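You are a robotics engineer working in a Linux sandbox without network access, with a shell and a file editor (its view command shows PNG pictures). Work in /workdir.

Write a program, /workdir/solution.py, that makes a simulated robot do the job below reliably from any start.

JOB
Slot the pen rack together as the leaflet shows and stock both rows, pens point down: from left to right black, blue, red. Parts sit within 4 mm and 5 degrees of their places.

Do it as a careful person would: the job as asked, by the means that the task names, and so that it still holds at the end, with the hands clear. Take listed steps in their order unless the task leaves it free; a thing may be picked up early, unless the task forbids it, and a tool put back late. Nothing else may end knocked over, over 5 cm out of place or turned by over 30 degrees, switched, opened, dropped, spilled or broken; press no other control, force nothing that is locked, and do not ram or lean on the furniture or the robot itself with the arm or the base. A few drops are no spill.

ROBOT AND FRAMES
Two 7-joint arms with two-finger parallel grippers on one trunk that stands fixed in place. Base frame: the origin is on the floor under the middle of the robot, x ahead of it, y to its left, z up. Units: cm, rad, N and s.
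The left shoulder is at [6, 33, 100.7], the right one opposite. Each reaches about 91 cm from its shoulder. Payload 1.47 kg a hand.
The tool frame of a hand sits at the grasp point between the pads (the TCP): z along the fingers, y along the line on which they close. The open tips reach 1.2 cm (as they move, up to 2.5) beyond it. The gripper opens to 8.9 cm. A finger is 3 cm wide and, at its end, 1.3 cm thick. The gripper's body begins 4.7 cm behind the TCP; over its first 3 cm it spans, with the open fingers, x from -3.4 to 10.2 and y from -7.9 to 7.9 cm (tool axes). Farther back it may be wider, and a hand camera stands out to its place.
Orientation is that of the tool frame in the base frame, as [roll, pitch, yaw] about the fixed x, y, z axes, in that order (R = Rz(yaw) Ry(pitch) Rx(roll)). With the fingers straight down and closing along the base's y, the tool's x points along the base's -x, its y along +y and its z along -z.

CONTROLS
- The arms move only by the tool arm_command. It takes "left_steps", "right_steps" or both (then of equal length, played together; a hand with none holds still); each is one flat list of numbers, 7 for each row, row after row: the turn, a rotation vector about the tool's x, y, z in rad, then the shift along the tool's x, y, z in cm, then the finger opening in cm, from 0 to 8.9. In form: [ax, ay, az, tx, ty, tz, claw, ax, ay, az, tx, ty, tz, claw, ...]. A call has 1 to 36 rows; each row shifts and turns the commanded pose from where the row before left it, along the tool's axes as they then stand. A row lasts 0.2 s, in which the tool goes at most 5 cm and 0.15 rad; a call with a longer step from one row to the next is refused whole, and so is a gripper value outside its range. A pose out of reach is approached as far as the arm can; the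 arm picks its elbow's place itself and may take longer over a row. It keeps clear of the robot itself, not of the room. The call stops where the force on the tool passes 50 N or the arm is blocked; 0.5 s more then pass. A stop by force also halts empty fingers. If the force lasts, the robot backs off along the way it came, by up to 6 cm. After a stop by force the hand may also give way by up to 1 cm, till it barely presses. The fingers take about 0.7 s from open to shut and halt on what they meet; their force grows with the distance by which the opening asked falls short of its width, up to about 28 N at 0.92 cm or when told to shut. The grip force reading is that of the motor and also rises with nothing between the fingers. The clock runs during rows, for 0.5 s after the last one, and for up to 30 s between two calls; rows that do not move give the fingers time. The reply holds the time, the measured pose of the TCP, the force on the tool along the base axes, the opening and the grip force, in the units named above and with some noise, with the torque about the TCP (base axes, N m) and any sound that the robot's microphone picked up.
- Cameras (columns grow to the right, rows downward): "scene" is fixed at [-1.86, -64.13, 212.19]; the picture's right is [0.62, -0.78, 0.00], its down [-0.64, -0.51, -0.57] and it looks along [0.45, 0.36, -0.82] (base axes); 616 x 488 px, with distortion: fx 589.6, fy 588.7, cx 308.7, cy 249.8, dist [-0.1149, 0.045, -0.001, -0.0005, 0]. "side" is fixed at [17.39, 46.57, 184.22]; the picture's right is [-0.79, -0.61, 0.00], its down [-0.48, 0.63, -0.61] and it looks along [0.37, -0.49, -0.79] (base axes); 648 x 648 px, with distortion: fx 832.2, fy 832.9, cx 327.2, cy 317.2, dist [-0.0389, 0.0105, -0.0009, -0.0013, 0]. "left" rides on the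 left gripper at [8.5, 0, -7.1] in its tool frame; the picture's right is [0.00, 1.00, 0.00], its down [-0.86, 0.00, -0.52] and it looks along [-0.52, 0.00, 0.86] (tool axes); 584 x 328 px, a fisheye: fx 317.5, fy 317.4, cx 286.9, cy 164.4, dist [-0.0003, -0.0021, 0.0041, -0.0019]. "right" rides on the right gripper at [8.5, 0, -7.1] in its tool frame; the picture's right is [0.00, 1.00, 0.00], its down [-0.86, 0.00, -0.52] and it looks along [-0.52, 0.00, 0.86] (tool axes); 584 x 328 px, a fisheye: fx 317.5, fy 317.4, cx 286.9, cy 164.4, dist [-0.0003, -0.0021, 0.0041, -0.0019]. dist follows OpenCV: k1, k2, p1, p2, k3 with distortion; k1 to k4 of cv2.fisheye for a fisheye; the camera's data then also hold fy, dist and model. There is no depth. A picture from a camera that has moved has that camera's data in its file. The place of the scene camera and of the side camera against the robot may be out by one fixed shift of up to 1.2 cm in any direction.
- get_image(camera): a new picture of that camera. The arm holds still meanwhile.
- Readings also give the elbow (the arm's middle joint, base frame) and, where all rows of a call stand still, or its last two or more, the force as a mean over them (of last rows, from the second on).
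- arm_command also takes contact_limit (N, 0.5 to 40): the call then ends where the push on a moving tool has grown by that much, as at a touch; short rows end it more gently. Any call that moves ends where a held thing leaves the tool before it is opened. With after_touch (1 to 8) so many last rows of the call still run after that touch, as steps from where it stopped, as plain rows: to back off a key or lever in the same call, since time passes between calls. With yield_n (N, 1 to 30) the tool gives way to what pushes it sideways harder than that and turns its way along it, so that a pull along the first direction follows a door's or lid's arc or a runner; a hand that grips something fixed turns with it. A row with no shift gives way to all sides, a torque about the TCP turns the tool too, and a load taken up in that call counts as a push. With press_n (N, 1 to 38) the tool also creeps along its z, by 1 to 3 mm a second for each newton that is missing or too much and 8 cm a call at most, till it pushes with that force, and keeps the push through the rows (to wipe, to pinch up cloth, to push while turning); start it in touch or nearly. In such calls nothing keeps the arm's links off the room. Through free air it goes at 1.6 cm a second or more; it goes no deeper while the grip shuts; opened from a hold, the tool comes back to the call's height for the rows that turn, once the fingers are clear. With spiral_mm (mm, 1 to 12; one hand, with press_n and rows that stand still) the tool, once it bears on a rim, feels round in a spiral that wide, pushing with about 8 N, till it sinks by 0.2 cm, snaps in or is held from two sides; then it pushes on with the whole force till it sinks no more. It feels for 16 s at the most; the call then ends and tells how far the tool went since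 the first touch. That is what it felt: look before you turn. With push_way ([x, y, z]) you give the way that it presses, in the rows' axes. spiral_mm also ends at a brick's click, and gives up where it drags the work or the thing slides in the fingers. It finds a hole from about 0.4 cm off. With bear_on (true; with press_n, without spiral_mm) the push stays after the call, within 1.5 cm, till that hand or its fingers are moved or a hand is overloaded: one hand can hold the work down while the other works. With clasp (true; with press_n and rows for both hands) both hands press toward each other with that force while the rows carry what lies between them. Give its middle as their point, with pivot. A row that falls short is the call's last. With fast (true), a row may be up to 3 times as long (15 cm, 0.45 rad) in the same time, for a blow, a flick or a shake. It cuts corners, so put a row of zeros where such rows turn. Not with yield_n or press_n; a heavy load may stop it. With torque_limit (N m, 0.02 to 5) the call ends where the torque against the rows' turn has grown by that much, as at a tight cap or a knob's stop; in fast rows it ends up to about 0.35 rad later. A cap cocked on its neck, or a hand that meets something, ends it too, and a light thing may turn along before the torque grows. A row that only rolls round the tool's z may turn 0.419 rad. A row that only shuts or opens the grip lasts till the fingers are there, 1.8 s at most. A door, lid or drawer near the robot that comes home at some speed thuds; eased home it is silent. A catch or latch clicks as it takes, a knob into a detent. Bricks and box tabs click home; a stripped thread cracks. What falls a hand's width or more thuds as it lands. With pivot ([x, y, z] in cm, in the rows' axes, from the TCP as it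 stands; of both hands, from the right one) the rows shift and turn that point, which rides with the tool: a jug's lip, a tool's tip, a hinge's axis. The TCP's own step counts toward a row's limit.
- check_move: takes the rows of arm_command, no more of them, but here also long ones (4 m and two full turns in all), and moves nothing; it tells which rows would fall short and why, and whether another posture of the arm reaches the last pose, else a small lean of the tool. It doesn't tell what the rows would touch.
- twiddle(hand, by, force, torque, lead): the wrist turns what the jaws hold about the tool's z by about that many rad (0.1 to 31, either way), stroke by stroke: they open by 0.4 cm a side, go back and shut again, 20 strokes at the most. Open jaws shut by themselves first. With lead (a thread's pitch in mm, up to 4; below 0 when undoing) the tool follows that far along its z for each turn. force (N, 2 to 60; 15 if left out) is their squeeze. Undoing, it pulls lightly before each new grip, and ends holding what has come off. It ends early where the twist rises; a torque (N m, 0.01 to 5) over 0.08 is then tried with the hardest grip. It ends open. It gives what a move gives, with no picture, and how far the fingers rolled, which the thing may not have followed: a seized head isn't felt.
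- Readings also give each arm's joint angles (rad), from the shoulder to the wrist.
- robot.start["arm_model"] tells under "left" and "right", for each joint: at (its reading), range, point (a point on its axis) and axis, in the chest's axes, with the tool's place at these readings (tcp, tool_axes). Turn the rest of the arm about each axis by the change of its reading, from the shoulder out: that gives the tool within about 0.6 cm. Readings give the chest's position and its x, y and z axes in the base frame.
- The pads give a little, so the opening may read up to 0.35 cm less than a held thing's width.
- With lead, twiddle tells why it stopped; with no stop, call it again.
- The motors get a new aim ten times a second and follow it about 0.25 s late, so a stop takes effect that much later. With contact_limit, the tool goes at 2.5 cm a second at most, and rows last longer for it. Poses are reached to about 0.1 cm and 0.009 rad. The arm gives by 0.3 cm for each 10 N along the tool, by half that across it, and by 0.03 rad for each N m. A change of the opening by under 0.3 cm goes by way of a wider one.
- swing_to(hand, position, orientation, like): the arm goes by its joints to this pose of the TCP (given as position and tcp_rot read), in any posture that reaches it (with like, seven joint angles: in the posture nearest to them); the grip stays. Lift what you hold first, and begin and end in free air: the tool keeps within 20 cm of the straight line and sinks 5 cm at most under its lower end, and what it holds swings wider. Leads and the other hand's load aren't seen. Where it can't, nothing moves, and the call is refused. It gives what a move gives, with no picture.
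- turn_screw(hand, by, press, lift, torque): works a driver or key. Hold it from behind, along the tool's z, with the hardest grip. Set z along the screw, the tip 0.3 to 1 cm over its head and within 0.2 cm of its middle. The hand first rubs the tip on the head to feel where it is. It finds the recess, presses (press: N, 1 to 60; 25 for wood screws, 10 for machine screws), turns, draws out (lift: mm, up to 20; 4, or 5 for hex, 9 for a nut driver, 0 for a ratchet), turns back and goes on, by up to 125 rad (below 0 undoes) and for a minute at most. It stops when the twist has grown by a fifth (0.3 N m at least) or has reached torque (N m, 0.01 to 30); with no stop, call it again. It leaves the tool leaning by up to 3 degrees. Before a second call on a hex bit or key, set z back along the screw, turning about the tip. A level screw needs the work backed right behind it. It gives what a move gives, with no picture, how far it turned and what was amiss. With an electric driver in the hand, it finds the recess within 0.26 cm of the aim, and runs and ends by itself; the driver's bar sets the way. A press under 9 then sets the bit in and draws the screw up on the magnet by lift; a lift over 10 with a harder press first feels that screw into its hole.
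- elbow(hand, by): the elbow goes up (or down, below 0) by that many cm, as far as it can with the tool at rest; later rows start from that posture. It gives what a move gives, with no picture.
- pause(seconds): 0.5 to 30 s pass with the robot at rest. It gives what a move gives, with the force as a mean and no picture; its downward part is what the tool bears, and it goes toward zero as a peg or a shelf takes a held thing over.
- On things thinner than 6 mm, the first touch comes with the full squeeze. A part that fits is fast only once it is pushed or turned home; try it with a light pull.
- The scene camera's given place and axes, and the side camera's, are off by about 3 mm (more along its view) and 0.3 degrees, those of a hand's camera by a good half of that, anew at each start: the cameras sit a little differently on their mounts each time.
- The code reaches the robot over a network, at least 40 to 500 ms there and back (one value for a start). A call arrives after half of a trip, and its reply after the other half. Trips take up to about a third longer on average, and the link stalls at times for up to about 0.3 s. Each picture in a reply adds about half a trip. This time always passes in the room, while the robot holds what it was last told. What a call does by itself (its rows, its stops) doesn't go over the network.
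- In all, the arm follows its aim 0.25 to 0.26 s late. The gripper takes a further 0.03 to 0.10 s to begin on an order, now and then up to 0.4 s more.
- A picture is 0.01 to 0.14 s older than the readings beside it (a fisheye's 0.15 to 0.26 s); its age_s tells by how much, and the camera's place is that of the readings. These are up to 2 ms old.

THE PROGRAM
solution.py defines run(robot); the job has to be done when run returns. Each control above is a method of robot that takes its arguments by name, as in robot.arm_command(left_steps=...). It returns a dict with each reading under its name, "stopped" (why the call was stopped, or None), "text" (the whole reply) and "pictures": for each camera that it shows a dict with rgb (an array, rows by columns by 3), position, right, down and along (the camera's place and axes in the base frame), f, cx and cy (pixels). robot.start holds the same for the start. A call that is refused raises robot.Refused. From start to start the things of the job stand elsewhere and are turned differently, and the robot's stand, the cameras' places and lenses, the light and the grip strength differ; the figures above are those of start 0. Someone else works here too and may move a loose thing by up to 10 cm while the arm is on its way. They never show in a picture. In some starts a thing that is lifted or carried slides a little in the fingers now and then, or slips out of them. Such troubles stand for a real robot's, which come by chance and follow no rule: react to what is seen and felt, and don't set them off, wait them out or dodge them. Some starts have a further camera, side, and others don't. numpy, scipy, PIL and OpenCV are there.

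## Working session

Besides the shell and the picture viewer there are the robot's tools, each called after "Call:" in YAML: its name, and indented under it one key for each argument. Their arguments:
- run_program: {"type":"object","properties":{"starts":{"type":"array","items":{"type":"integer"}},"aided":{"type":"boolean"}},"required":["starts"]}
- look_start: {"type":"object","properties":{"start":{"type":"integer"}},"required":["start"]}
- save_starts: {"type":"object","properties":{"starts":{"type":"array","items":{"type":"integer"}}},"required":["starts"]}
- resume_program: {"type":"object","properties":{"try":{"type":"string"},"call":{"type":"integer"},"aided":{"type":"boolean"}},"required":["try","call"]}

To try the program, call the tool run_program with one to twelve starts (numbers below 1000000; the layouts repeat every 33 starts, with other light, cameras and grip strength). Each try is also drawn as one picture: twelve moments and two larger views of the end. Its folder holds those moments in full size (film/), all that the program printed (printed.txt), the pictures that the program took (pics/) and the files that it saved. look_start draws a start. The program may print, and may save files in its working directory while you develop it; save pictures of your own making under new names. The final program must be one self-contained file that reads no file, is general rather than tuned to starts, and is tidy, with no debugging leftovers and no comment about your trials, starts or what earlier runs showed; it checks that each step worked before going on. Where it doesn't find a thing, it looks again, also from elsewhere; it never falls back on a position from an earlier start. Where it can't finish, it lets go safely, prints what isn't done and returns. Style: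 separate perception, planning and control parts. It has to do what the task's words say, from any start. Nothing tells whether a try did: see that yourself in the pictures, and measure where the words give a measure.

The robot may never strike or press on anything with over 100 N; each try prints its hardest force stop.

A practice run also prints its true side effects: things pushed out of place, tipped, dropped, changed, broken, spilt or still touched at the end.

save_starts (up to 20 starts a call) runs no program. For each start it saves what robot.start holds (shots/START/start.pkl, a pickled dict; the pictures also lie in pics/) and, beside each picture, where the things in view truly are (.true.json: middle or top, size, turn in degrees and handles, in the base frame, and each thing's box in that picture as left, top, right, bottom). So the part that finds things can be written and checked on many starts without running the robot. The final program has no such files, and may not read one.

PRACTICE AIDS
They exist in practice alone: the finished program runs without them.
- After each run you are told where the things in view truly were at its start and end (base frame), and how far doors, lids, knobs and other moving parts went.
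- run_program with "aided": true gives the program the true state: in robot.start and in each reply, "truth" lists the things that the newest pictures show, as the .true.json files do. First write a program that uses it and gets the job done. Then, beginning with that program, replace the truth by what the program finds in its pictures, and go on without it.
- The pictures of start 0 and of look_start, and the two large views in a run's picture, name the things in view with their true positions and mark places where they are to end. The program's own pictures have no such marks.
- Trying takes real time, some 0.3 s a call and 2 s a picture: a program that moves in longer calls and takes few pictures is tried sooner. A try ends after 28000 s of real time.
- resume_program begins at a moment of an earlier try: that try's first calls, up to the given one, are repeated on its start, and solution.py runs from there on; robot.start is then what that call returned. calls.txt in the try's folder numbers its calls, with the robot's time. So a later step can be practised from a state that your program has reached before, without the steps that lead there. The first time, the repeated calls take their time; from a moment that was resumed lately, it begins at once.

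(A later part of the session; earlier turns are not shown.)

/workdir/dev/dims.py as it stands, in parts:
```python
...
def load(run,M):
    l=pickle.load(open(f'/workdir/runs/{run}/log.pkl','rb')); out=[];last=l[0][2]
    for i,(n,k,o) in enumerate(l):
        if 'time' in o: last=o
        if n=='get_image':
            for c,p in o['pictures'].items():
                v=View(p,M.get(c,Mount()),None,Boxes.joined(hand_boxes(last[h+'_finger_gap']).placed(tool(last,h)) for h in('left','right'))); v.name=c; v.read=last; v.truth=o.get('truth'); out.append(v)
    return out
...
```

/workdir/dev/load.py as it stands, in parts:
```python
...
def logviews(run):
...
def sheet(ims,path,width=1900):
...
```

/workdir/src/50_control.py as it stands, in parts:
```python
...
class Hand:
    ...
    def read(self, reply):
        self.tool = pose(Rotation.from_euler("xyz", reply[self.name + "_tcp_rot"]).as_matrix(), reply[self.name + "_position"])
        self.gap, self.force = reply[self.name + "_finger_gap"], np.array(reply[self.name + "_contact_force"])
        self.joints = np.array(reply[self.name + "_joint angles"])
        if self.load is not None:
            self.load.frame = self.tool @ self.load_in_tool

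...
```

```bash
cd /workdir && cat src/40_body.py src/45_plan.py src/50_control.py
```

```text
# ======================================================================
# Planning: the robot's own body
# ======================================================================

UPPER_ARM, FOREARM, FOREARM_KINK = 29.77, 35.12, math.radians(12.75)
WRIST_BACK, WRIST_ASIDE = 24.7, 7.6          # from the TCP back along the tool, then aside to the wrist
CAMERA = pose(Rotation.from_matrix([[0, -0.8563, -0.5165], [1, 0, 0], [0, -0.5165, 0.8563]]).as_matrix(), (8.5, 0, -7.1))
WIDE_OPEN = 8.9


def fingertip(gap):
    """How far the tips reach beyond the TCP at an opening."""
    return float(np.interp(gap, [0, 2, 4.5, 6.5, WIDE_OPEN], [2.44, 2.5, 2.34, 1.98, 1.24]))


def finger_boxes(gap):
    tip, face = fingertip(gap), gap / 2
    steps = ((1.3, 0.0, 3.3), (2.4, 3.3, 4.6), (3.4, 4.6, 7.5))
    return Boxes.spanning(*[(-1.5, 1.5, side * face, side * (face + thickness), tip - back, tip - front)
                            for thickness, front, back in steps for side in (1, -1)])


PALM = Boxes.spanning((-3.7, 3.7, -5.2, 5.2, -15, -4.7),         # housing
                      (-1.3, 1.3, -8.0, 8.0, -11, -4.0),         # knuckles
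                      (3.7, 10.9, -1.4, 1.4, -16, -6.3),         # camera on its stalk
                      (-6.6, -3.7, -2.0, 2.0, -14.5, -7.7),      # motor
                      (-4.4, 4.4, -4.4, 4.4, -30, -15))          # last link


class Posture:
    """How an arm stands, elbow up, for each of a stack of tool poses."""

    def __init__(self, shoulder, poses):
        axis = poses[:, :3, 2]
        corner = poses[:, :3, 3] - WRIST_BACK * axis
        forearm = unit(corner - shoulder)
        for _ in range(7):
            aside = unit(forearm - dot(forearm, axis) * axis)
            wrist = corner - WRIST_ASIDE * aside
            span = np.linalg.norm(wrist - shoulder, axis=1, keepdims=True)
            out = (wrist - shoulder) / span
            up = unit(Z - out[:, 2:] * out)
            drop = np.arccos(np.clip((FOREARM ** 2 + span ** 2 - UPPER_ARM ** 2) / (2 * FOREARM * span), -1, 1)) + FOREARM_KINK
            forearm, above = np.cos(drop) * out - np.sin(drop) * up, np.sin(drop) * out + np.cos(drop) * up
        bend = unit(axis - dot(axis, forearm) * forearm)
        self.spare = UPPER_ARM + FOREARM - span[:, 0]
        self.twist = np.arctan2(dot(np.cross(-above, bend), forearm), dot(-above, bend))[:, 0]
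        self.flex = np.arccos(np.clip(dot(forearm, axis), -1, 1))[:, 0]
        self.roll = np.arctan2(dot(aside, poses[:, :3, 1]), dot(aside, poses[:, :3, 0]))[:, 0]
        self.frames = np.stack([frames_from(aside, axis, (corner + wrist) / 2), frames_from(above, forearm, wrist - 17 * forearm)], 1)
        self.halves = np.array([(8.0, 6.0, 4.8), (5.0, 6.0, 17.0)])

    def feasible(self, spare=0.6):
        """Within reach, and with the wrist's joints well inside their ranges."""
        return ((self.spare > spare) & (self.spare < 40) & (self.flex > 0.3) & (self.flex < 2.6)
                & (abs(self.twist) < 2.0) & (abs(self.roll) < 2.75))


class Body:
    """One arm with its hand and whatever the hand carries, as boxes."""

    def __init__(self, shoulder, gap, load=None, margin=0.0):
        self.shoulder = shoulder
        self.hand = Boxes.joined([finger_boxes(gap).grown(margin), PALM.grown(0.3)] + ([] if load is None else [load]))

    def boxes(self, tool):
        posture = Posture(self.shoulder, tool[None])
        return Boxes.joined([self.hand.placed(tool), Boxes(posture.frames[0], posture.halves)])

    def assess(self, poses, obstacles, spare=0.6):
        """Room around the body and reach to spare at each pose; the room is -inf where the arm cannot go."""
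        poses = np.reshape(poses, (-1, 4, 4))
        posture = Posture(self.shoulder, poses)
        fine = posture.feasible(spare)
        room = np.full(len(poses), -np.inf)
        room[fine] = np.minimum(obstacles.gaps(poses[fine, None] @ self.hand.frames, self.hand.halves).min(1),
                                obstacles.gaps(posture.frames[fine], posture.halves + 0.7).min(1))
        return room, posture.spare


# ======================================================================
# Planning: routes, viewpoints and grasps
# ======================================================================

def plan_route(body, start, goal, obstacles):
    """Corner poses of a way from start to goal, with as much room as can be had."""
    nodes = [start, goal]
    for end in (start, goal):
        inward = unit((body.shoulder - end[:3, 3]) * [1, 1, 0])
        for up, back in itertools.product((3, 7, 12, 18), (0, 4, 10)):
            nodes.append(moved(end, up * Z + back * inward))
        for height, back, tilt in itertools.product((96, 102, 108), (0, 8), (0, 20)):
            place = end[:3, 3] + back * inward
            nodes.append(hand_pose((place[0], place[1], height), heading(-inward), tilt))
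    for share, height in itertools.product((0.3, 0.5, 0.7), (95, 100, 106)):
        for end in (start, goal, line(start, goal, 1e3, 90)[1]):
            nodes.append(moved(end, np.append((start * (1 - share) + goal * share)[:2, 3], height) - end[:3, 3]))
    nodes = np.array(nodes)
    rooms = body.assess(nodes, obstacles, 0.1)[0]
    distances = np.linalg.norm(nodes[:, None, :3, 3] - nodes[None, :, :3, 3], axis=2)
    angles = np.degrees(np.arccos(np.clip((np.einsum("aij,bij->ab", nodes[:, :3, :3], nodes[:, :3, :3]) - 1) / 2, -1, 1)))
    checked = {}

    def leg_is_free(a, b, margin):
        if (a, b) not in checked:
            poses = line(nodes[a], nodes[b], 1.0, 4.0)
            allowed = np.full(len(poses), np.inf)      # near its ends the way may be as tight as they are
            for end in (0, 1):
                away = np.linalg.norm(poses[:, :3, 3] - nodes[end, :3, 3], axis=1)
                allowed = np.minimum(allowed, max(rooms[end], -0.5) - 0.1 + 0.2 * np.maximum(away - 3, 0))
            checked[a, b] = body.assess(poses, obstacles, 0.1)[0], allowed
        room, allowed = checked[a, b]
        return (room >= np.minimum(margin, allowed)).all()

    for margin in (3.0, 1.8, 0.8):
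        usable = (rooms >= min(margin, max(0.0, rooms[:2].min()))) | (np.arange(len(nodes)) < 2)
        costs = np.where(usable & usable[:, None] & (angles < 170), np.hypot(distances, 0.3 * angles) + 6, 0)
        for _ in range(250):
            before, path = dijkstra(costs, indices=0, return_predecessors=True)[1], [1]
            while before[path[0]] >= 0:
                path.insert(0, before[path[0]])
            if path[0] != 0:
                break
            blocked = next((leg for leg in zip(path, path[1:]) if not leg_is_free(*sorted(leg), margin)), None)
            if blocked is None:
                return list(nodes[path[1:]])
            costs[blocked], costs[blocked[::-1]] = 0, 0
    raise Trouble("no free way for the arm")


def view_information(view, shape, frame, others, with_mount):
    """What a picture from a view would tell about the thing's pose, and about the camera's mount."""
    outline = Outline(view, shape, frame, others, stride=3)
    world, _, slopes = outline.linearise(frame)
    rows = np.hstack([twist_slopes(world, slopes, frame)] + [-twist_slopes(world, slopes, view.pose)] * with_mount)
    return 3 * rows.T @ (rows * outline.weight[:, None]) / PIXEL_NOISE ** 2


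def plan_viewpoints(body, camera, tool, targets, obstacles, count=1, with_mount=False, nearest=15.0):
    """Tool poses from which the hand's camera learns most about the targets.

    A target is a shape, its pose, the information had so far and the boxes that may hide it.
    """
    random, size = np.random.default_rng(1), 6000
    centre = np.mean([shape.boxes.placed(frame).frames[:, :3, 3].mean(0) for shape, frame, _, _ in targets], 0)
    outward = unit(random.normal(size=(size, 3)))
    outward[:, 2] = 0.3 + abs(outward[:, 2])
    eyes = centre + unit(outward) * random.uniform(nearest, nearest + 18, (size, 1))
    along = unit(unit(centre - eyes) + 0.13 * random.normal(size=(size, 3)))
    tools = frames_from(unit(np.cross(along, random.normal(size=(size, 3)))), along, eyes) @ inverse(CAMERA)
    tools = tools[(tools[:, 2, 2] < -0.25) & Posture(body.shoulder, tools).feasible(2.0)][:900]
    tools = tools[body.assess(tools, obstacles)[0] > 2.0][:130]
    if not len(tools):
        raise Trouble("no place to look from")
    gains = [[view_information(View(camera, option @ CAMERA, body.hand.placed(option)), shape, frame, others, with_mount)
              for shape, frame, _, others in targets] for option in tools]
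    known, chosen = [information for _, _, information, _ in targets], []
    for _ in range(count):
        travel = np.array([gap_between(tool, option) for option in tools]) @ [0.015, 0.006]
        best = int(np.argmax(np.linalg.slogdet(np.add(gains, known))[1].sum(1) - travel))
        tool, known = tools[best], np.add(known, gains[best])
        chosen.append(tool)
    return chosen


class Grasp:
    """A tool pose in a thing's axes, the opening on the way in, the width held, and how awkward it is."""

    def __init__(self, tool, opening, width, cost):
        self.tool, self.opening, self.width, self.cost = tool, opening, width, cost


def sheet_grasps(shape, spots, azimuths, tilts):
    """Pinches of an upright panel from above that keep the palm clear of it."""
    grasps = [Grasp(hand_pose(spot, azimuth, tilt), 2.4, SHEET, cost + abs(tilt) / 80)
              for (spot, cost), azimuth, tilt in itertools.product(spots, azimuths, tilts)]
    return [grasp for grasp in grasps if shape.boxes.gaps(grasp.tool @ PALM.frames, PALM.halves).min() > 0.45]


def hole_grasps():
    """Pinches of a plate through two of its pen holes, with the lower corners of the fingertips."""
    grasps = []
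    for (y, apart, cost), azimuth, tilt in itertools.product(((0, 7.2, 0), (1.8, 3.6, 0.5), (-1.8, 3.6, 0.5)), (0, 180), range(20, 56, 5)):
        width, sine, cosine = apart - HOLE, math.sin(math.radians(tilt)), math.cos(math.radians(tilt))
        corner = (0, y, SHEET / 2 - (HOLE - 0.12) * sine * cosine)
        tool = shift(*corner) @ spin(Z, azimuth) @ shift((HOLE - 0.12) * (sine * sine - 0.5), 0, 0) @ hand_pose((0, 0, 0), 0, tilt)
        grasps.append(Grasp(tool @ shift(1.5, 0, -fingertip(width)), width + 0.6, width, cost + abs(tilt - 35) / 60))
    return grasps


SIDE_GRASPS = sheet_grasps(SIDE, [((x, 0, z), (z - 8.3) / 3 + abs(x - 1.2) / 4) for x in (0.6, 1.2) for z in (8.3, 8.8, 9.3)],
                           (0, 180), range(-35, 36, 5))
HEADER_GRASPS = sheet_grasps(HEADER, [((0, y, z), (z - 11.3) / 4 + abs(y) / 6) for y in (-3, -1.5, 0, 1.5, 3) for z in (11.3, 12, 12.7)],
                             (90, -90), range(-45, 46, 5))
PLATE_GRASPS = hole_grasps()
PEN_GRASPS = [Grasp(hand_pose((0, 0, 11.7), 0, tilt) @ shift(0, 0, -1.0), 2.6, 1.0, abs(tilt) / 100) for tilt in range(-50, 51, 10)]


def rate_strokes(shoulder, grasps, frames, rise, obstacles):
    """How well each grasp suits each of the frames, all along an upright stroke: grasps by frames."""
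    ratings = np.zeros((len(grasps), len(frames)))
    for opening in {grasp.opening for grasp in grasps}:
        chosen = [index for index, grasp in enumerate(grasps) if grasp.opening == opening]
        tools = np.array([[[moved(frame @ grasps[index].tool, up * Z) for up in np.linspace(0, rise, 4)]
                           for frame in frames] for index in chosen])
        room, spare = (values.reshape(tools.shape[:3]).min(2) for values in Body(shoulder, opening).assess(tools, obstacles))
        ratings[chosen] = np.where(room > 0.05, np.minimum(room, 1.2) + 0.2 * np.minimum(spare, 3), -np.inf)
    return ratings


# ======================================================================
# Control: the hands
# ======================================================================

SHOULDERS = {"left": (6.0, 33.0, 0.0), "right": (6.0, -33.0, 0.0)}      # from the chest


class Hand:
    """One arm: its latest readings, the pose last commanded, its camera and the thing it holds."""

    def __init__(self, robot, name):
        self.robot, self.name, self.other = robot, name, None
        self.side = 1 if name == "left" else -1
        self.shoulder = np.add(robot.start["chest position"], SHOULDERS[name])
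        self.load = self.load_in_tool = None
        self.read(robot.start)
        self.aim, self.opening = self.tool, min(self.gap, WIDE_OPEN)
        picture = robot.start["pictures"][name]
        self.camera = Camera(picture)
        self.camera_offset = (self.tool @ CAMERA)[:3, 3] - picture["position"]      # pictures against readings

    def read(self, reply):
        self.tool = pose(Rotation.from_euler("xyz", reply[self.name + "_tcp_rot"]).as_matrix(), reply[self.name + "_position"])
        self.gap, self.force = reply[self.name + "_finger_gap"], np.array(reply[self.name + "_contact_force"])
        self.joints = np.array(reply[self.name + "_joint angles"])
        if self.load is not None:
            self.load.frame = self.tool @ self.load_in_tool

    def call(self, control, **arguments):
        try:
            reply = getattr(self.robot, control)(**arguments)
        except self.robot.Refused as refusal:
            raise Trouble(f"the {self.name} arm refused a move: {refusal}") from None
        self.read(reply)
        self.other.read(reply)
        return reply

    def body(self, loaded=True):
        load = self.load.shape.boxes.placed(self.load_in_tool) if loaded and self.load is not None else None
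        return Body(self.shoulder, self.gap, load)

    def boxes(self):
        return self.body().boxes(self.tool)

    def hold(self, thing):
        self.load, self.load_in_tool = thing, inverse(self.tool) @ thing.frame

    def send(self, poses, **options):
        """Play one row to each pose; returns why the arm stopped early, or None."""
        for first in range(0, len(poses), 36):
            rows = []
            for target in poses[first:first + 36]:
                twist = as_twist(inverse(self.aim) @ target)
                rows += [*twist[3:], *twist[:3], self.opening]
                self.aim = target
            reply = self.call("arm_command", **{self.name + "_steps": [float(value) for value in rows]}, **options)
            if reply["stopped"] or "press_n" in options or "yield_n" in options:
                self.aim = self.tool
            if reply["stopped"]:
                return reply["stopped"]
        return None

    def through(self, corners, step, degrees=7.5, rests=1):
        """Row poses along straight legs through the corners, resting at each."""
        poses = [self.aim]
        for corner in corners:
            poses += list(line(poses[-1], corner, step, degrees)[1:]) + [corner] * rests
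        return poses[1:]

    def go(self, *corners, step=3.0):
        """Move through free air and come to rest."""
        stopped = self.send(self.through(corners, step) + [corners[-1]])
        if stopped:
            raise Trouble(f"the {self.name} arm {stopped}")
        if gap_between(self.tool, self.aim)[0] > 0.8:
            self.aim = self.tool
            raise Trouble(f"the {self.name} arm fell short of its goal")

    def feel(self, target, limit=3.0, step=0.4):
        """Move slowly and stop at a touch; returns whether there was one."""
        return bool(self.send(self.through([target], step, 1.5, rests=0), contact_limit=limit))

    def settle(self, target, tolerance=0.06, tries=3):
        """Creep to a nearby pose, correcting by the readings."""
        for _ in range(tries):
            self.go(target, step=0.5)
            if gap_between(self.tool, target)[0] < tolerance:
                break
            self.aim = moved(self.aim, 0.8 * (self.tool - target)[:3, 3])

    def grip(self, opening):
        self.opening = opening
        self.send([self.aim])

    def swing(self, target):
        """Go to a pose by the joints, into the elbow-up posture."""
        posture, way = Posture(self.shoulder, target[None]), target[:3, 3] - self.shoulder
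        like = [-self.side * math.atan2(way[1], way[0]), 0.3, 0.0, 1.6, -self.side * posture.twist[0], posture.flex[0],
                self.side * posture.roll[0]]
        reply = self.call("swing_to", hand=self.name, position=target[:3, 3].tolist(), like=[float(angle) for angle in like],
                          orientation=Rotation.from_matrix(target[:3, :3]).as_euler("xyz").tolist())
        self.aim = self.tool if reply["stopped"] else target
        if reply["stopped"]:
            raise Trouble(f"the {self.name} arm {reply['stopped']}")

    def look(self):
        picture = self.robot.get_image(camera=self.name)["pictures"][self.name]
        blocked = Boxes.joined(Body(hand.shoulder, hand.gap, margin=0.1).boxes(hand.tool) for hand in (self, self.other))
        return View(self.camera, moved(camera_pose(picture), self.camera_offset), blocked, picture["rgb"])
```

```bash
cd /workdir && cat dev/x1.py dev/tail.py dev/build.py dev/load.py dev/study2.py dev/study3.py
```

```text
class Job:
    def __init__(self, robot):
        self.left, self.right = self.hands = Hand(robot, "left"), Hand(robot, "right")
        self.left.other, self.right.other = self.right, self.left
        self.scene = None
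    def obstacles(self, hand, *without):
        return Boxes.joined([FURNITURE, self.scene.boxes(hand.load, hand.other.load, *without), hand.other.boxes().grown(1.5)])
    def travel(self, hand, goal, step=3.0):
        t=time.process_time(); r=plan_route(hand.body(), hand.aim, goal, self.obstacles(hand)); t=time.process_time()-t
        hand.go(*r, step=step); note(hand.name[0],'travel',len(r),rpy(hand.tool),'err',tw(inverse(goal)@hand.tool),'q',hand.joints,round(t,1))
    def home(self, hand):
        self.travel(hand, hand_pose((50, hand.side*32, 108), 0, 0), 4.5)
    def wake(self):
        for hand in self.hands:
            hand.opening = WIDE_OPEN
            above = moved(hand.aim, max(0, 111 - hand.aim[2, 3]) * Z)
            hand.go(above, pose(above[:3, :3], (50, hand.side * 30, 111)), step=4.5)
            hand.swing(hand_pose((63, hand.side * 19, 108), 0, 25))
        for hand in self.hands: hand.go(hand.aim)
        self.views = [hand.look() for hand in self.hands]
        t=time.process_time(); self.scene = Scene(self.views); self.show(); note('scene cpu',time.process_time()-t)
    def show(self):
        for t in self.scene.things: print('   ',t.name,t.colour or '',rpy(t.frame))
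    def calibrate(self):
        base=self.scene.base
        for hand in self.hands:
            self.home(hand.other)
            prior=np.diag(np.concatenate([STANDING,MOUNT_SPREAD])**-2.0)
            for tool in plan_viewpoints(hand.body(),hand.camera,hand.aim,[(BASE,base.frame,prior,self.scene.boxes(base))],self.obstacles(hand),4,True):
                self.travel(hand,tool,4.5); self.views.append(hand.look())
        f=Fit(BASE,base.frame,self.views,STANDING,self.scene.boxes(base),reaches=(7,4,2.5,2),free=[h.camera for h in self.hands]); base.frame=f.frame
        note('calib',rpy(f.frame),f.hits,f.counts,[tw(h.camera.error) for h in self.hands],'sd',np.sqrt(np.diag(np.linalg.inv(f.information)))*100)
    def refit(self,thing,views,spread,**k):
        f=Fit(thing.shape,thing.frame,views,spread,self.scene.boxes(thing),**k)
        note('refit',thing.name,rpy(f.frame),'d',tw(inverse(thing.frame)@f.frame),f.hits,f.counts); thing.frame=f.frame; return f
    def inspect(self,hand,things,count=1,nearest=15.):
        targets=[(t.shape,t.frame,np.diag(STANDING**-2.0),self.scene.boxes(t)) for t in things]
        if hand.other.load: targets=[(a,b,c,Boxes.joined([d,hand.other.body(False).boxes(hand.other.tool)])) for a,b,c,d in targets]
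        views=[]
        for tool in plan_viewpoints(hand.body(),hand.camera,hand.aim,targets,self.obstacles(hand),count,nearest=nearest):
            self.travel(hand,tool,4.5); views.append(hand.look())
        return views
    def choose(self,thing,grasps,targets,rise,drop,hands=None):
        best=[]
        ob=Boxes.joined([FURNITURE,self.scene.boxes(thing)])
        for hand in hands or self.hands:
            r=rate_strokes(hand.shoulder,grasps,[thing.frame],rise,ob)[:,0]
            if targets: r=np.minimum(r,rate_strokes(hand.shoulder,grasps,targets,drop,ob).max(1))
            r=r-[g.cost for g in grasps]; i=int(r.argmax()); best.append((r[i],hand,grasps[i]))
        r,hand,g=max(best,key=lambda b:b[0]); note('choose',thing.name,hand.name,round(r,2),rpy(g.tool)); return hand,g
    def pick(self,hand,thing,g,spread,rise,axes=None):
        self.home(hand.other)
        views=self.inspect(hand,[thing]); self.refit(thing,views,spread)
        hand.grip(g.opening)
        self.travel(hand,moved(thing.frame@g.tool,rise*Z)); views.append(hand.look()); self.refit(thing,views,spread)
        goal=thing.frame@g.tool
        hand.feel(moved(goal,1.0*Z),4,.5); hand.settle(moved(goal,1.0*Z)); note('above',tw(inverse(goal)@hand.tool))
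        hand.feel(goal,3,.15); note('at',tw(inverse(goal)@hand.tool)); hand.look()
        hand.grip(0); note('gripped',hand.gap,hand.force,tw(inverse(goal)@hand.tool)); hand.hold(thing); thing.carrier=None; hand.look()
        hand.go(moved(hand.aim,rise*Z),step=.8); note('lifted',hand.gap,hand.force)
    def in_hand(self,hand,views):
        f=self.refit(hand.load,views,np.array([.4,.05,.4,.01,.1,.01]),axes=hand.tool@shift(0,0,1),reaches=(10,5,3,2)); hand.hold(hand.load); return f
def run(robot):
    j=Job(robot); j.wake(); j.calibrate(); S=j.scene
    p=min(S.of(PLATE),key=lambda t:t.frame[0,3]); was=p.frame
    hand,g=j.choose(p,PLATE_GRASPS,[],4,0); j.pick(hand,p,g,STANDING,4); j.in_hand(hand,[hand.look()])
    if abs(hand.gap-g.width)<.4:
        a=hand.aim; hand.go(moved(a,8*Z)); hand.go(a); j.in_hand(hand,[hand.look()])
        hand.feel(moved(hand.aim,-4.1*Z),3,.2)
    hand.grip(g.opening); hand.load=None; hand.go(moved(hand.aim,4*Z),step=1); j.refit(p,[hand.look()],STANDING)
    j.home(j.right)
    t=min(S.of(SIDE),key=lambda t:t.frame[0,3]); seat=S.base.frame@SIDE_SEATS[0]
    hand,g=j.choose(t,SIDE_GRASPS,[seat],5,5); j.pick(hand,t,g,np.array([.3,.15,.05,.05,.004,.02]),5)
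    j.travel(hand,moved(seat,3.0*Z)@inverse(hand.load_in_tool))
    views=j.inspect(hand.other,[t,S.base])+[hand.look()]; j.in_hand(hand,views); j.refit(S.base,views,STANDING)
    seat=S.base.frame@SIDE_SEATS[0]; hand.settle(moved(seat,1.7*Z)@inverse(hand.load_in_tool)); note('aligned',tw(inverse(seat)@t.frame))
    views=[h.look() for h in j.hands]; j.in_hand(hand,views); note('aligned',tw(inverse(seat)@t.frame))
    hand.feel(moved(hand.aim,-1.8*Z),3,.1); note('down',tw(inverse(seat)@t.frame))
    if (inverse(seat)@t.frame)[2,3]>.5:
        hand.send([hand.aim]*3,press_n=8,spiral_mm=2,push_way=(-hand.aim[2,:3]).tolist()); note('spiral',tw(inverse(seat)@t.frame))
    views=[h.look() for h in j.hands]; j.in_hand(hand,views); j.refit(S.base,views,STANDING)
    hand.grip(2.4); hand.load=None; hand.go(moved(hand.aim,6*Z),step=1)
    j.refit(t,[h.look() for h in j.hands],np.array([.3,.15,.3,.05,.04,.02])); note('free',tw(inverse(S.base.frame@SIDE_SEATS[0])@t.frame))
# ---------------------------------------------------------------- development harness
import pickle, time, sys, traceback, os
np.set_printoptions(precision=2, suppress=True, linewidth=170)
class EndOfLog(BaseException): pass
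class Recorder:
    def __init__(s, robot, replay=None, upto=0):
        s.robot=robot; s.Refused=robot.Refused if robot else type('Refused',(Exception,),{})
        s.old=pickle.load(open(replay,'rb'))[:upto+1] if replay else []
        s.start=s.old[0][2] if s.old else robot.start
        s.log=[('start',{},s.start)]; s.time=0; s.truth=s.start.get('truth')
    def __getattr__(s,n):
        def f(**k):
            i=len(s.log)
            if i<len(s.old):
                m,k0,o=s.old[i]
                if m!=n or k0.keys()!=k.keys(): raise EndOfLog(f'replay differs at {i}: {m} {list(k0)} vs {n} {list(k)}')
                if 'refused' in o: s.log.append((n,k,o)); raise s.Refused(o['refused'])
            else:
                if s.robot is None: raise EndOfLog('end')
                try: o=getattr(s.robot,n)(**k)
                except s.Refused as e:
                    s.log.append((n,k,{'refused':str(e)})); raise
            s.log.append((n,k,o)); s.time=o.get('time',s.time)
            if 'truth' in o: s.truth=o['truth']
            return o
        return f
REC=None
def note(*a): print(f'[{len(REC.log)-1} {REC.time:.0f}s]',*a)
def rpy(F): return np.r_[F[:3,3],Rotation.from_matrix(F[:3,:3]).as_euler('xyz',degrees=True)]
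def tw(F): t=as_twist(F); return np.r_[t[:3],np.degrees(t[3:])]
def extra(o): return ' | '.join(l for l in o['text'].split('\n') if not l.startswith(('left_','right_','time','chest','left joints','right joints')))[:400]
_call=Hand.call
def call(self,control,**k):
    o=_call(self,control,**k); opts={a:b for a,b in k.items() if not a.endswith('_steps') and control=='arm_command'}
    if opts or o.get('stopped') or extra(o) or VERBOSE: note(self.name[0],control[:5],opts,self.tool[:3,3],'F',self.force,'gap',self.gap,extra(o))
    return o
Hand.call=call
VERBOSE=False
_run=globals().get('main_run') or run
def run(robot,replay=REPLAY):
    global REC
    REC=Recorder(robot,*replay); t=time.process_time()
    try: _run(REC)
    except EndOfLog as e: print('ENDOFLOG',e)
    except Exception: traceback.print_exc(file=sys.stdout)
    finally:
        note('cpu',round(time.process_time()-t))
        if robot: pickle.dump(REC.log,open('log.pkl','wb'))
"""build.py [exp.py] [--replay RUN CALL] [--final]"""
import sys,glob
a=sys.argv[1:]; src=''.join(open(f).read() for f in sorted(glob.glob('/workdir/src/*.py')))
if '--final' in a: open('/workdir/solution.py','w').write(src.rstrip()+'\n'); sys.exit()
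rep=()
if '--replay' in a: i=a.index('--replay'); rep=(f'/workdir/runs/{a[i+1]}/log.pkl',int(a[i+2])); a=a[:i]+a[i+3:]
out='/workdir/solution.py'
if '--out' in a: i=a.index('--out'); out=a[i+1]; a=a[:i]+a[i+2:]
open(out,'w').write(src+''.join(open(f).read()+'\n' for f in a)+f'REPLAY={rep!r}\n'+open('/workdir/dev/tail.py').read())
import pickle,json,glob,sys,time
for f in sorted(glob.glob('/workdir/src/*.py')): exec(compile(open(f).read(),f,'exec'))
np.set_printoptions(precision=2,suppress=True,linewidth=170)
SH={'left':np.array([6,33,100.7]),'right':np.array([6,-33,100.7])}
def toolof(o,h): return pose(Rotation.from_euler('xyz',o[h+'_tcp_rot']).as_matrix(),o[h+'_position'])
def layout(n):
    T={}
    for f in glob.glob(f'/workdir/shots/{n}/pics/*.true.json'):
        for t in json.load(open(f))['things']:
            if 'yaw' in t: T[(t['name'],tuple(t['centre']))]=t
    g=lambda nm:sorted([t for t in T.values() if t['name']==nm],key=lambda t:t['centre'][0])
    F=lambda t,z,a:shift(t['centre'][0],t['centre'][1],z)@spin(Z,t['yaw']+a)
    L=dict(plates=[F(t,75.45,90) for t in g('hole plate')],header=F(g('header panel')[0],74.6,90),sides=[F(t,74.6,90) for t in g('side panel')],pens=[F(t,74.6,0) for t in g('click pen')])
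    L['base']=[F(t,74,90) for t in g('pen rack base')]; L['block']=[F(t,74,90) for t in g('pen block')]
    return L,T
def xya(F): return np.r_[F[:3,3],heading(F[:3,0])]
def logviews(run):
    l=pickle.load(open(f'/workdir/runs/{run}/log.pkl','rb')); out=[];last=l[0][2]; st=last
    cams={c:Camera(p) for c,p in st['pictures'].items()}
    off={h:(toolof(st,h)@CAMERA)[:3,3]-st['pictures'][h]['position'] for h in SH}
    for i,(n,k,o) in enumerate(l):
        if 'time' in o: last=o
        if n=='get_image':
            for c,p in o['pictures'].items():
                v=View(cams[c],moved(camera_pose(p),off.get(c,0)),Boxes.joined(Body(SH[h],last[h+'_finger_gap']).boxes(toolof(last,h)) for h in SH),p['rgb']); v.name=c; v.read=last; v.truth=o.get('truth'); v.call=i; out.append(v)
    return out,cams,l
def drawfit(fits,vi=0,scale=3,crop=True):
    v=fits[0].outlines[vi].view
    im=cv2.resize(np.clip(v.image[...,::-1],0,255).astype(np.uint8),None,fx=scale,fy=scale,interpolation=cv2.INTER_CUBIC); U=[]
    for f in fits:
        o=f.outlines[vi]; u=v.project(apply(f.frame,o.points)); U.append(u)
        for a,ok,m in zip(u,o.found,f.misses[vi]):
            cv2.circle(im,tuple(((a+.5)*scale-.5).round().astype(int)),1,(0,255,0) if ok and abs(m)<.9 else (0,0,255),-1)
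    U=np.vstack(U)
    if crop and len(U):
        a=np.maximum((U.min(0)-12)*scale,0).astype(int); b=((U.max(0)+12)*scale).astype(int); im=im[a[1]:b[1],a[0]:b[0]]
    return im
def sheet(ims,path,width=1900):
    x=y=h=0; pos=[]
    for im in ims:
        if x+im.shape[1]>width and x: x=0;y+=h;h=0
        pos.append((x,y)); x+=im.shape[1]+4; h=max(h,im.shape[0]+4)
    out=np.zeros((y+h,max(p[0]+im.shape[1] for p,im in zip(pos,ims)),3),np.uint8)
    for (x,y),im in zip(pos,ims): out[y:y+im.shape[0],x:x+im.shape[1]]=im
    cv2.imwrite(path,out)
exec(open('/workdir/dev/load.py').read())
B=pickle.load(open('v/bases.pkl','rb'))
def world(n,sides=True):
    L,T=layout(n)
    b=L['base'][0] if L['base'] else shift(61+5*round((B[n][0][0,3]-61)/5),2+5*round((B[n][0][1,3]-2)/5),74)
    hd=L['header']; holder=hd@shift(-4.8,0,-.6); c=np.mean([p[:3,3] for p in L['pens']],0)
    ob=[BASE.boxes.placed(b),HEADER.boxes.placed(hd),HOLDER.boxes.placed(holder),LEAFLET.boxes.placed(B[n][1]),Boxes.spanning((c[0]-5,c[0]+5,c[1]-6,c[1]+6,74,79))]+[PEN.boxes.placed(p) for p in L['pens']]
    ob+=[SIDE.boxes.placed(b@s) for s in SIDE_SEATS] if sides else [SIDE.boxes.placed(s) for s in L['sides']]
    return L,b,ob+[Boxes.spanning((40,120,-80,80,60,73.7))]
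def across(P,rolls=(0,),gap=5.0):
    out=[]
    for flip,y,tilt,roll in itertools.product((90,-90),(-3,-2,-1,0,1,2,3),range(-50,51,10),rolls):
        T=P@hand_pose((0,y,0),flip,tilt,roll)
        tips=apply(T,[(sx*1.5,sy*(gap/2+1.3),fingertip(gap)) for sx in(1,-1) for sy in(1,-1)])
        T=moved(T,Z*(74.25-tips[:,2].min()))
        c=apply(T,(0,0,fingertip(gap)-.8)); d=P[:3,3]+P[:3,1]*y-c; d[2]=0; T=moved(T,d)
        out.append((T,(flip,y,tilt,roll)))
    return out
if __name__=='__main__':
  for n in range(33):
    L,b,ob=world(n); s=f'{n:2d} base{b[:2,3]} '
    for k,P in enumerate(L['plates']):
        s+=f' | {xya(P)[[0,1,3]].round(0)} '
        for rolls in((0,),(-9,9)):
            best=None
            for h in SH:
                C=across(P,rolls); Ts=np.array([c[0] for c in C]); body=Body(SH[h],5.0)
                r,sp=body.assess(Ts,Boxes.joined(ob)); r2,sp2=body.assess(np.array([moved(T,3*Z) for T in Ts]),Boxes.joined(ob))
                ok=(r>.3)&(r2>.3)
                for i in np.flatnonzero(ok):
                    cost=abs(C[i][1][1])*8+abs(C[i][1][2])
                    if best is None or cost<best[0]: best=(cost,h[0],C[i][1][1:3])
            s+=' '+(str(best[1:]).replace(' ','') if best else '--')
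    print(s)
__name__='x'
exec(open('/workdir/dev/study2.py').read())
def holes(P):
    out=[]
    for (y,gap),az,tilt in itertools.product(((0,6.1),(1.8,2.5),(-1.8,2.5),(3.78,7.9),(-3.78,7.9)),(0,180),range(-65,66,5)):
        if abs(tilt)<20: continue
        T=P@hand_pose((0,y,0),az,tilt,0); th=math.radians(abs(tilt))
        c=apply(T,(-1.5*np.sign(tilt),0,fingertip(gap))); T=moved(T,P[:3,3]+P[:3,1]*y+(.25-1.3*math.sin(th)*math.cos(th))*Z-c)
        out.append((T,gap,(y,az,tilt)))
    return out
for n in range(33):
    s=f'{n:2d} '
    for sides in(True,False):
      L,b,ob=world(n,sides)
      for k,P in enumerate(L['plates']):
        s+=f' | {xya(P)[[0,1,3]].round(0)} ' if sides else ' || '
        for h in SH:
            C=holes(P); Ts=np.array([c[0] for c in C]); body=Body(SH[h],6.1)
            r,sp=body.assess(Ts,Boxes.joined(ob)); r2,sp2=body.assess(np.array([moved(T,2*Z) for T in Ts]),Boxes.joined(ob))
            ok=(r>.3)&(r2>.3)
            mid=[C[i][2][2] for i in np.flatnonzero(ok) if C[i][2][0]==0]; oth=[C[i][2][2] for i in np.flatnonzero(ok)]
            f=lambda a:f'{min(map(abs,a))}-{max(map(abs,a))}'
            s+=' '+h[0]+(f(mid) if mid else '('+f(oth)+')' if oth else '--')
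    print(s)
```

View /workdir/start0/pics/000_side.png

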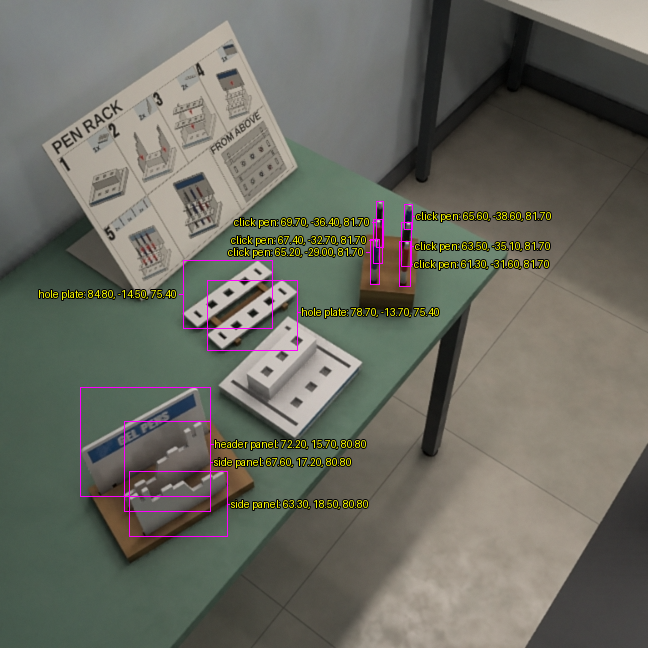

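View /workdir/start0/pics/000_scene.png

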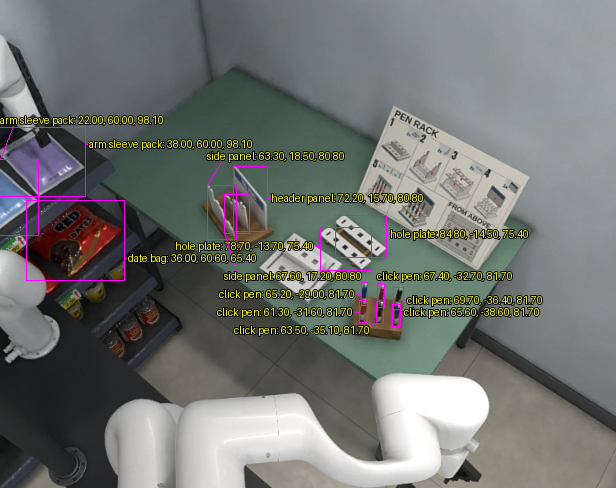

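```bash
cd /workdir && for s in 1 13 20; do echo == $s; cat runs/008_start$s/printed.txt | cut -c1-260 | head -70; ls runs/008_start$s runs/008_start$s/pics | head -50; done
```

```text
== 1
    leaflet  [86.5  -7.64 74.    0.    0.    4.  ]
    base  [61.05  2.09 73.9   0.11  0.03 -0.17]
    panel holder  [61.78 26.62 73.95 -0.1  -0.   -0.01]
    pen block  [62.56 28.98 74.   -0.   -0.01 -1.21]
    side panel  [57.43 26.54 74.54  0.38  0.07 90.73]
    side panel  [ 62.09  26.4   74.55   1.15  -0.14 -88.6 ]
    header  [66.7  26.64 74.54 -0.1   1.77  0.19]
    hole plate  [79.15 -3.45 75.37  0.01 -0.01 -4.49]
    hole plate  [72.96 -3.   75.4   0.01  0.   -4.45]
    pen  [60.23 33.22 74.6   0.7  -1.15 -1.22]
    pen  [60.12 29.04 74.6  -0.85 -0.83 -1.21]
    pen  [60.09 24.8  74.58  1.05  0.3  -1.21]
    pen  [65.05 33.13 74.6  -0.   -0.01 -1.21]
    pen  [64.96 28.93 74.6  -0.   -0.01 -1.21]
    pen  [64.87 24.73 74.6  -0.   -0.01 -1.21]
[8 18s] scene cpu 8.953810897999999
[9 30s] r travel 1 [ 50.   -32.29 108.03 179.97   0.     0.  ] err [ 0.    0.29 -0.03 -0.03  0.    0.  ] q [ 0.11 -0.13 -0.09  1.86 -0.01  1.41  0.03] 0.0
[10 34s] l travel 1 [ 59.57   3.26  83.25 163.69   8.31  77.81] err [ 0.12  0.03 -0.06 -0.07  0.26 -0.  ] q [ 0.55  0.46 -0.06  1.94  0.18  0.43  1.73] 0.0
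[12 40s] l travel 2 [  58.52    1.27   83.31 -170.8    10.71  -89.61] err [ 0.01  0.17 -0.   -0.22 -0.04  0.16] q [ 0.38  0.63  0.3   1.59 -0.52  0.98 -0.66] 0.0
[14 44s] l travel 1 [  59.75    3.63   86.6  -152.12  -29.62 -143.64] err [ 0.09  0.08 -0.   -0.14 -0.16 -0.05] q [-0.53  0.84  1.03  1.8  -0.01  0.7  -2.1 ] 0.0
[16 47s] l travel 1 [  61.29    3.5    83.1  -174.47    3.09 -149.83] err [ 0.12  0.07 -0.06 -0.08 -0.04 -0.  ] q [-0.01  0.7   0.62  1.62 -0.51  0.87 -1.82] 0.0
[18 53s] l travel 1 [ 49.96  32.07 108.05 179.98  -0.11  -0.17] err [-0.04 -0.07 -0.05 -0.02  0.11  0.17] q [-0.33 -0.14  0.33  1.86  0.05  1.41 -0.02] 0.0
[19 57s] r travel 1 [ 59.66   3.32  83.18 163.92   8.59  77.52] err [ 0.2   0.08  0.01  0.2  -0.09  0.19] q [ 0.54  0.72  0.2   1.46 -0.54  0.99 -0.38] 0.0
[21 64s] r travel 2 [  59.05   -1.17   84.18 -153.67   47.44  -80.79] err [ 0.07  0.03 -0.03 -0.1  -0.22  0.05] q [0.04 0.5  0.46 2.   1.65 0.38 0.47] 0.0
[23 68s] r travel 1 [  62.76   -4.72   86.39  141.69   -1.38 -139.29] err [ 0.02 -0.1   0.01 -0.05 -0.02 -0.2 ] q [0.24 0.98 0.02 0.94 0.57 1.58 2.59] 0.0
Traceback (most recent call last):
  File "solution.py", line 1182, in run
    try: _run(REC)
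         ~~~~^^^^^
  File "solution.py", line 1118, in run
    j=Job(robot); j.wake(); j.calibrate(); S=j.scene
                            ~~~~~~~~~~~^^
  File "solution.py", line 1084, in calibrate
    self.travel(hand,tool,4.5); self.views.append(hand.look())
    ~~~~~~~~~~~^^^^^^^^^^^^^^^
  File "solution.py", line 1063, in travel
    t=time.process_time(); r=plan_route(hand.body(), hand.aim, goal, self.obstacles(hand)); t=time.process_time()-t
                             ~~~~~~~~~~^^^^^^^^^^^^^^^^^^^^^^^^^^^^^^^^^^^^^^^^^^^^^^^^^^^
  File "solution.py", line 861, in plan_route
    raise Trouble("no free way for the arm")
<run_path>.Trouble: no free way for the arm
[24 68s] cpu 11
runs/008_start1:
calls.txt
film
film.png
log.pkl
pics
printed.txt
solution.py

runs/008_start1/pics:
000_left.json
000_left.png
000_right.json
000_right.png
000_scene.json
000_scene.png
000_side.json
000_side.png
009_left.json
009_left.png
010_right.json
010_right.png
014_left.json
014_left.png
017_left.json
017_left.png
019_left.json
019_left.png
022_left.json
022_left.png
026_right.json
026_right.png
029_right.json
029_right.png
031_right.json
031_right.png
== 13
Traceback (most recent call last):
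  File "solution.py", line 1182, in run
    try: _run(REC)
         ~~~~^^^^^
  File "solution.py", line 1118, in run
    j=Job(robot); j.wake(); j.calibrate(); S=j.scene
                  ~~~~~~^^
  File "solution.py", line 1075, in wake
    t=time.process_time(); self.scene = Scene(self.views); self.show(); note('scene cpu',time.process_time()-t)
                                        ~~~~~^^^^^^^^^^^^
  File "solution.py", line 697, in __init__
    self.holder = self.add("panel holder", HOLDER, self.required("panel holder", find_block(HOLDER, views, self.boxes())))
                                                   ~~~~~~~~~~~~~^^^^^^^^^^^^^^^^^^^^^^^^^^^^^^^^^^^^^^^^^^^^^^^^^^^^^^^^^
  File "solution.py", line 713, in required
    raise Trouble(f"the {name} is not to be seen")
<run_path>.Trouble: the panel holder is not to be seen
[8 16s] cpu 4
runs/008_start13:
calls.txt
film
film.png
log.pkl
pics
printed.txt
solution.py

runs/008_start13/pics:
000_left.json
000_left.png
000_right.json
000_right.png
000_scene.json
000_scene.png
000_side.json
000_side.png
009_left.json
009_left.png
010_right.json
010_right.png
== 20
    leaflet  [ 86.5 -56.   74.    0.    0.    0. ]
    base  [60.94  6.98 74.23 -0.2  -0.08 -0.14]
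    panel holder  [60.11 27.68 74.03 -0.07 -0.04  2.19]
    pen block  [ 68.13 -13.01  74.    -0.01  -0.03   8.4 ]
    side panel  [55.62 27.52 74.64  0.02  0.08 92.3 ]
    side panel  [ 60.19  27.49  74.63   0.57  -0.04 -87.56]
    header  [64.65 27.91 74.64 -0.07  3.12  2.  ]
    hole plate  [ 81.9    8.49  75.55  -0.05  -0.02 -12.14]
    hole plate  [66.49  6.67 75.45  0.   -0.   -0.82]
    pen red [65.15 -9.27 74.8   1.33 -0.01  8.4 ]
    pen black [ 65.92 -13.41  74.8    0.98  -0.02   8.4 ]
    pen blue [ 66.38 -17.58  74.65   0.01   0.65   8.4 ]
    pen blue [69.84 -8.46 74.62 -0.8   0.22  8.4 ]
    pen red [ 70.22 -12.52  74.78   0.81   1.32   8.41]
    pen black [ 71.14 -16.77  74.69   2.23   0.22   8.41]
[8 16s] scene cpu 9.388104484
[9 27s] r travel 1 [  49.82  -31.98  107.87 -179.91   -0.23    0.11] err [-0.18 -0.02  0.13  0.09  0.23 -0.11] q [ 0.13 -0.14 -0.09  1.87 -0.01  1.4   0.03] 0.0
[10 30s] l travel 1 [  61.59    6.1    83.98 -178.99  -11.69   -7.51] err [-0.01 -0.04  0.04  0.01 -0.21 -0.17] q [ 0.58  0.52 -0.12  1.78 -0.04  0.66  0.38] 0.0
[12 35s] l travel 1 [  61.39    8.46   83.42 -174.12    3.27 -149.83] err [-0.09  0.02 -0.02  0.27 -0.21  0.01] q [ 0.06  0.56  0.41  1.75 -0.28  0.77 -2.02] 0.0
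[14 38s] l travel 1 [  58.94    3.74   84.54 -153.32   47.27  -80.73] err [ 0.04  0.03 -0.03  0.2  -0.08 -0.06] q [ 0.84  0.85 -0.07  1.31 -0.8   1.45 -0.52] 0.0
[16 44s] l travel 2 [ 55.11   3.88  81.46 173.43 -40.91  36.21] err [ 0.01  0.   -0.03  0.25  0.01  0.01] q [ 1.13  0.5  -0.48  2.04 -0.94  0.56  2.12] 0.0
[18 47s] l travel 1 [ 49.88  32.07 108.19 179.91   0.11  -0.17] err [-0.12 -0.07 -0.19 -0.09 -0.11  0.17] q [ 0.83 -0.18 -0.73  1.86 -0.12  1.43  0.12] 0.0
[19 51s] r travel 1 [  58.62    6.2    83.67 -170.4    10.6   -89.38] err [-0.02 -0.04  0.01  0.14  0.04 -0.09] q [0.61 0.61 0.02 1.66 0.07 0.63 2.15] 0.0
[21 58s] r travel 2 [ 62.1    5.69  83.83 178.65  -5.61 120.49] err [ 0.11  0.01 -0.08  0.12  0.19 -0.05] q [ 0.22  0.94  0.6   1.15 -0.42  1.15 -1.33] 0.2
[23 63s] r travel 2 [ 51.88  13.15  82.18 133.21 -13.92  34.78] err [-0.04  0.1  -0.12  0.3   0.05 -0.03] q [ 1.02  0.96  0.05  1.18 -0.88  1.37  0.9 ] 0.0
[25 67s] r travel 2 [  55.18   12.73   83.17 -136.36  -62.22  -66.29] err [ 0.04 -0.11 -0.06  0.15 -0.25 -0.05] q [ 1.24  0.87 -0.26  1.53 -1.29  1.07  2.65] 0.0
[26 67s] calib [60.93  6.99 74.01 -0.06  0.02 -0.06] [210 265 295 270 229 273 299 265 279 275] [222 279 327 321 257 305 331 293 299 320] [array([-0.12, -0.01,  0.13,  0.  ,  0.03,  0.06]), array([ 0.18, -0.17, -0.11, -0.03,  0.07, -0.17])] sd [0.16 0.13 0.25 0
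[26 67s] choose hole plate left -inf [  0.17   0.     2.32 180.   -20.     0.  ]
[27 71s] r travel 1 [  50.16  -31.98  107.94 -179.68    0.      0.  ] err [ 0.16 -0.02  0.06  0.32  0.    0.  ] q [ 0.87 -0.18 -0.77  1.85 -0.12  1.42  0.13] 0.0
[28 74s] l travel 1 [  61.55    2.87   89.3  -162.2    -9.22   -1.83] err [ 0.   -0.    0.04  0.1  -0.01 -0.03] q [ 0.97  0.71 -0.52  1.37 -0.02  1.16  0.56] 0.0
[29 74s] refit hole plate [66.58  6.76 75.45  0.    0.01 -0.15] d [ 0.09  0.1  -0.   -0.    0.01  0.67] [104] [104]
[31 77s] l travel 2 [  66.8     6.73   81.78 -179.68  -19.94   -0.52] err [ 0.04  0.03  0.01  0.2  -0.05  0.34] q [ 0.78  0.67 -0.39  1.71  0.16  0.49  0.37] 0.0
[32 77s] refit hole plate [66.58  6.77 75.45 -0.    0.02 -0.16] d [-0.    0.   -0.   -0.    0.01 -0.  ] [104   1] [104  47]
[33 80s] l arm_c {'contact_limit': 4} [66.74  6.81 78.8 ] F [-0.1 -0.8 -0.2] gap 6.28 
[34 81s] above [ 0.32 -0.04 -0.97  0.2  -0.04  0.34]
[35 82s] l arm_c {'contact_limit': 3} [66.78  6.81 78.42] F [-0.5  0.4 -0.3] gap 6.28 stopped in row 6 (left hand): the force on the tool changed by as much as was asked; the commanded pose now lies on the row's line, as far along as the tool got
[35 82s] at [ 0.24 -0.05 -0.6   0.08 -0.04  0.34]
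[37 84s] gripped 0.03 [-1.4  0.3  7.9] [ 0.4  -0.07 -0.94 -0.01  0.18 -0.04]
[39 86s] l arm_c {} [66.78  6.71 79.44] F [1.3 0.  0.9] gap 0.03 stopped in row 3 (left hand): the held thing left the tool; the commanded pose is now the measured one
Traceback (most recent call last):
  File "solution.py", line 1182, in run
    try: _run(REC)
         ~~~~^^^^^
  File "solution.py", line 1120, in run
    hand,g=j.choose(p,PLATE_GRASPS,[],4,0); j.pick(hand,p,g,STANDING,4); j.in_hand(hand,[hand.look()])
                                            ~~~~~~^^^^^^^^^^^^^^^^^^^^^
  File "solution.py", line 1114, in pick
    hand.go(moved(hand.aim,rise*Z),step=.8); note('lifted',hand.gap,hand.force)
    ~~~~~~~^^^^^^^^^^^^^^^^^^^^^^^^^^^^^^^^
  File "solution.py", line 1017, in go
    raise Trouble(f"the {self.name} arm {stopped}")
<run_path>.Trouble: the left arm stopped in row 3 (left hand): the held thing left the tool; the commanded pose is now the measured one
[39 86s] cpu 12
runs/008_start20:
calls.txt
film
film.png
log.pkl
pics
printed.txt
solution.py

runs/008_start20/pics:
000_left.json
000_left.png
000_right.json
000_right.png
000_scene.json
000_scene.png
000_side.json
000_side.png
009_left.json
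009_left.png
010_right.json
010_right.png
014_left.json
014_left.png
017_left.json
017_left.png
019_left.json
019_left.png
022_left.json
022_left.png
026_right.json
026_right.png
029_right.json
029_right.png
031_right.json
031_right.png
034_right.json
034_right.png
038_left.json
038_left.png
041_left.json
041_left.png
046_left.json
046_left.png
048_left.json
048_left.png
```

```bash
cd /workdir && cat > /tmp/a.py <<'E'
exec(open('/workdir/dev/load.py').read())
ims=[]
for s in (1,13,20):
    V,c,l=logviews(f'008_start{s}')
    for v in V[:2]: ims.append(cv2.resize(np.clip(v.image[...,::-1],0,255).astype(np.uint8),None,fx=1.6,fy=1.6,interpolation=cv2.INTER_CUBIC))
sheet(ims,'v/a.png')
E
python3 /tmp/a.py
```

```text
(no output)
```

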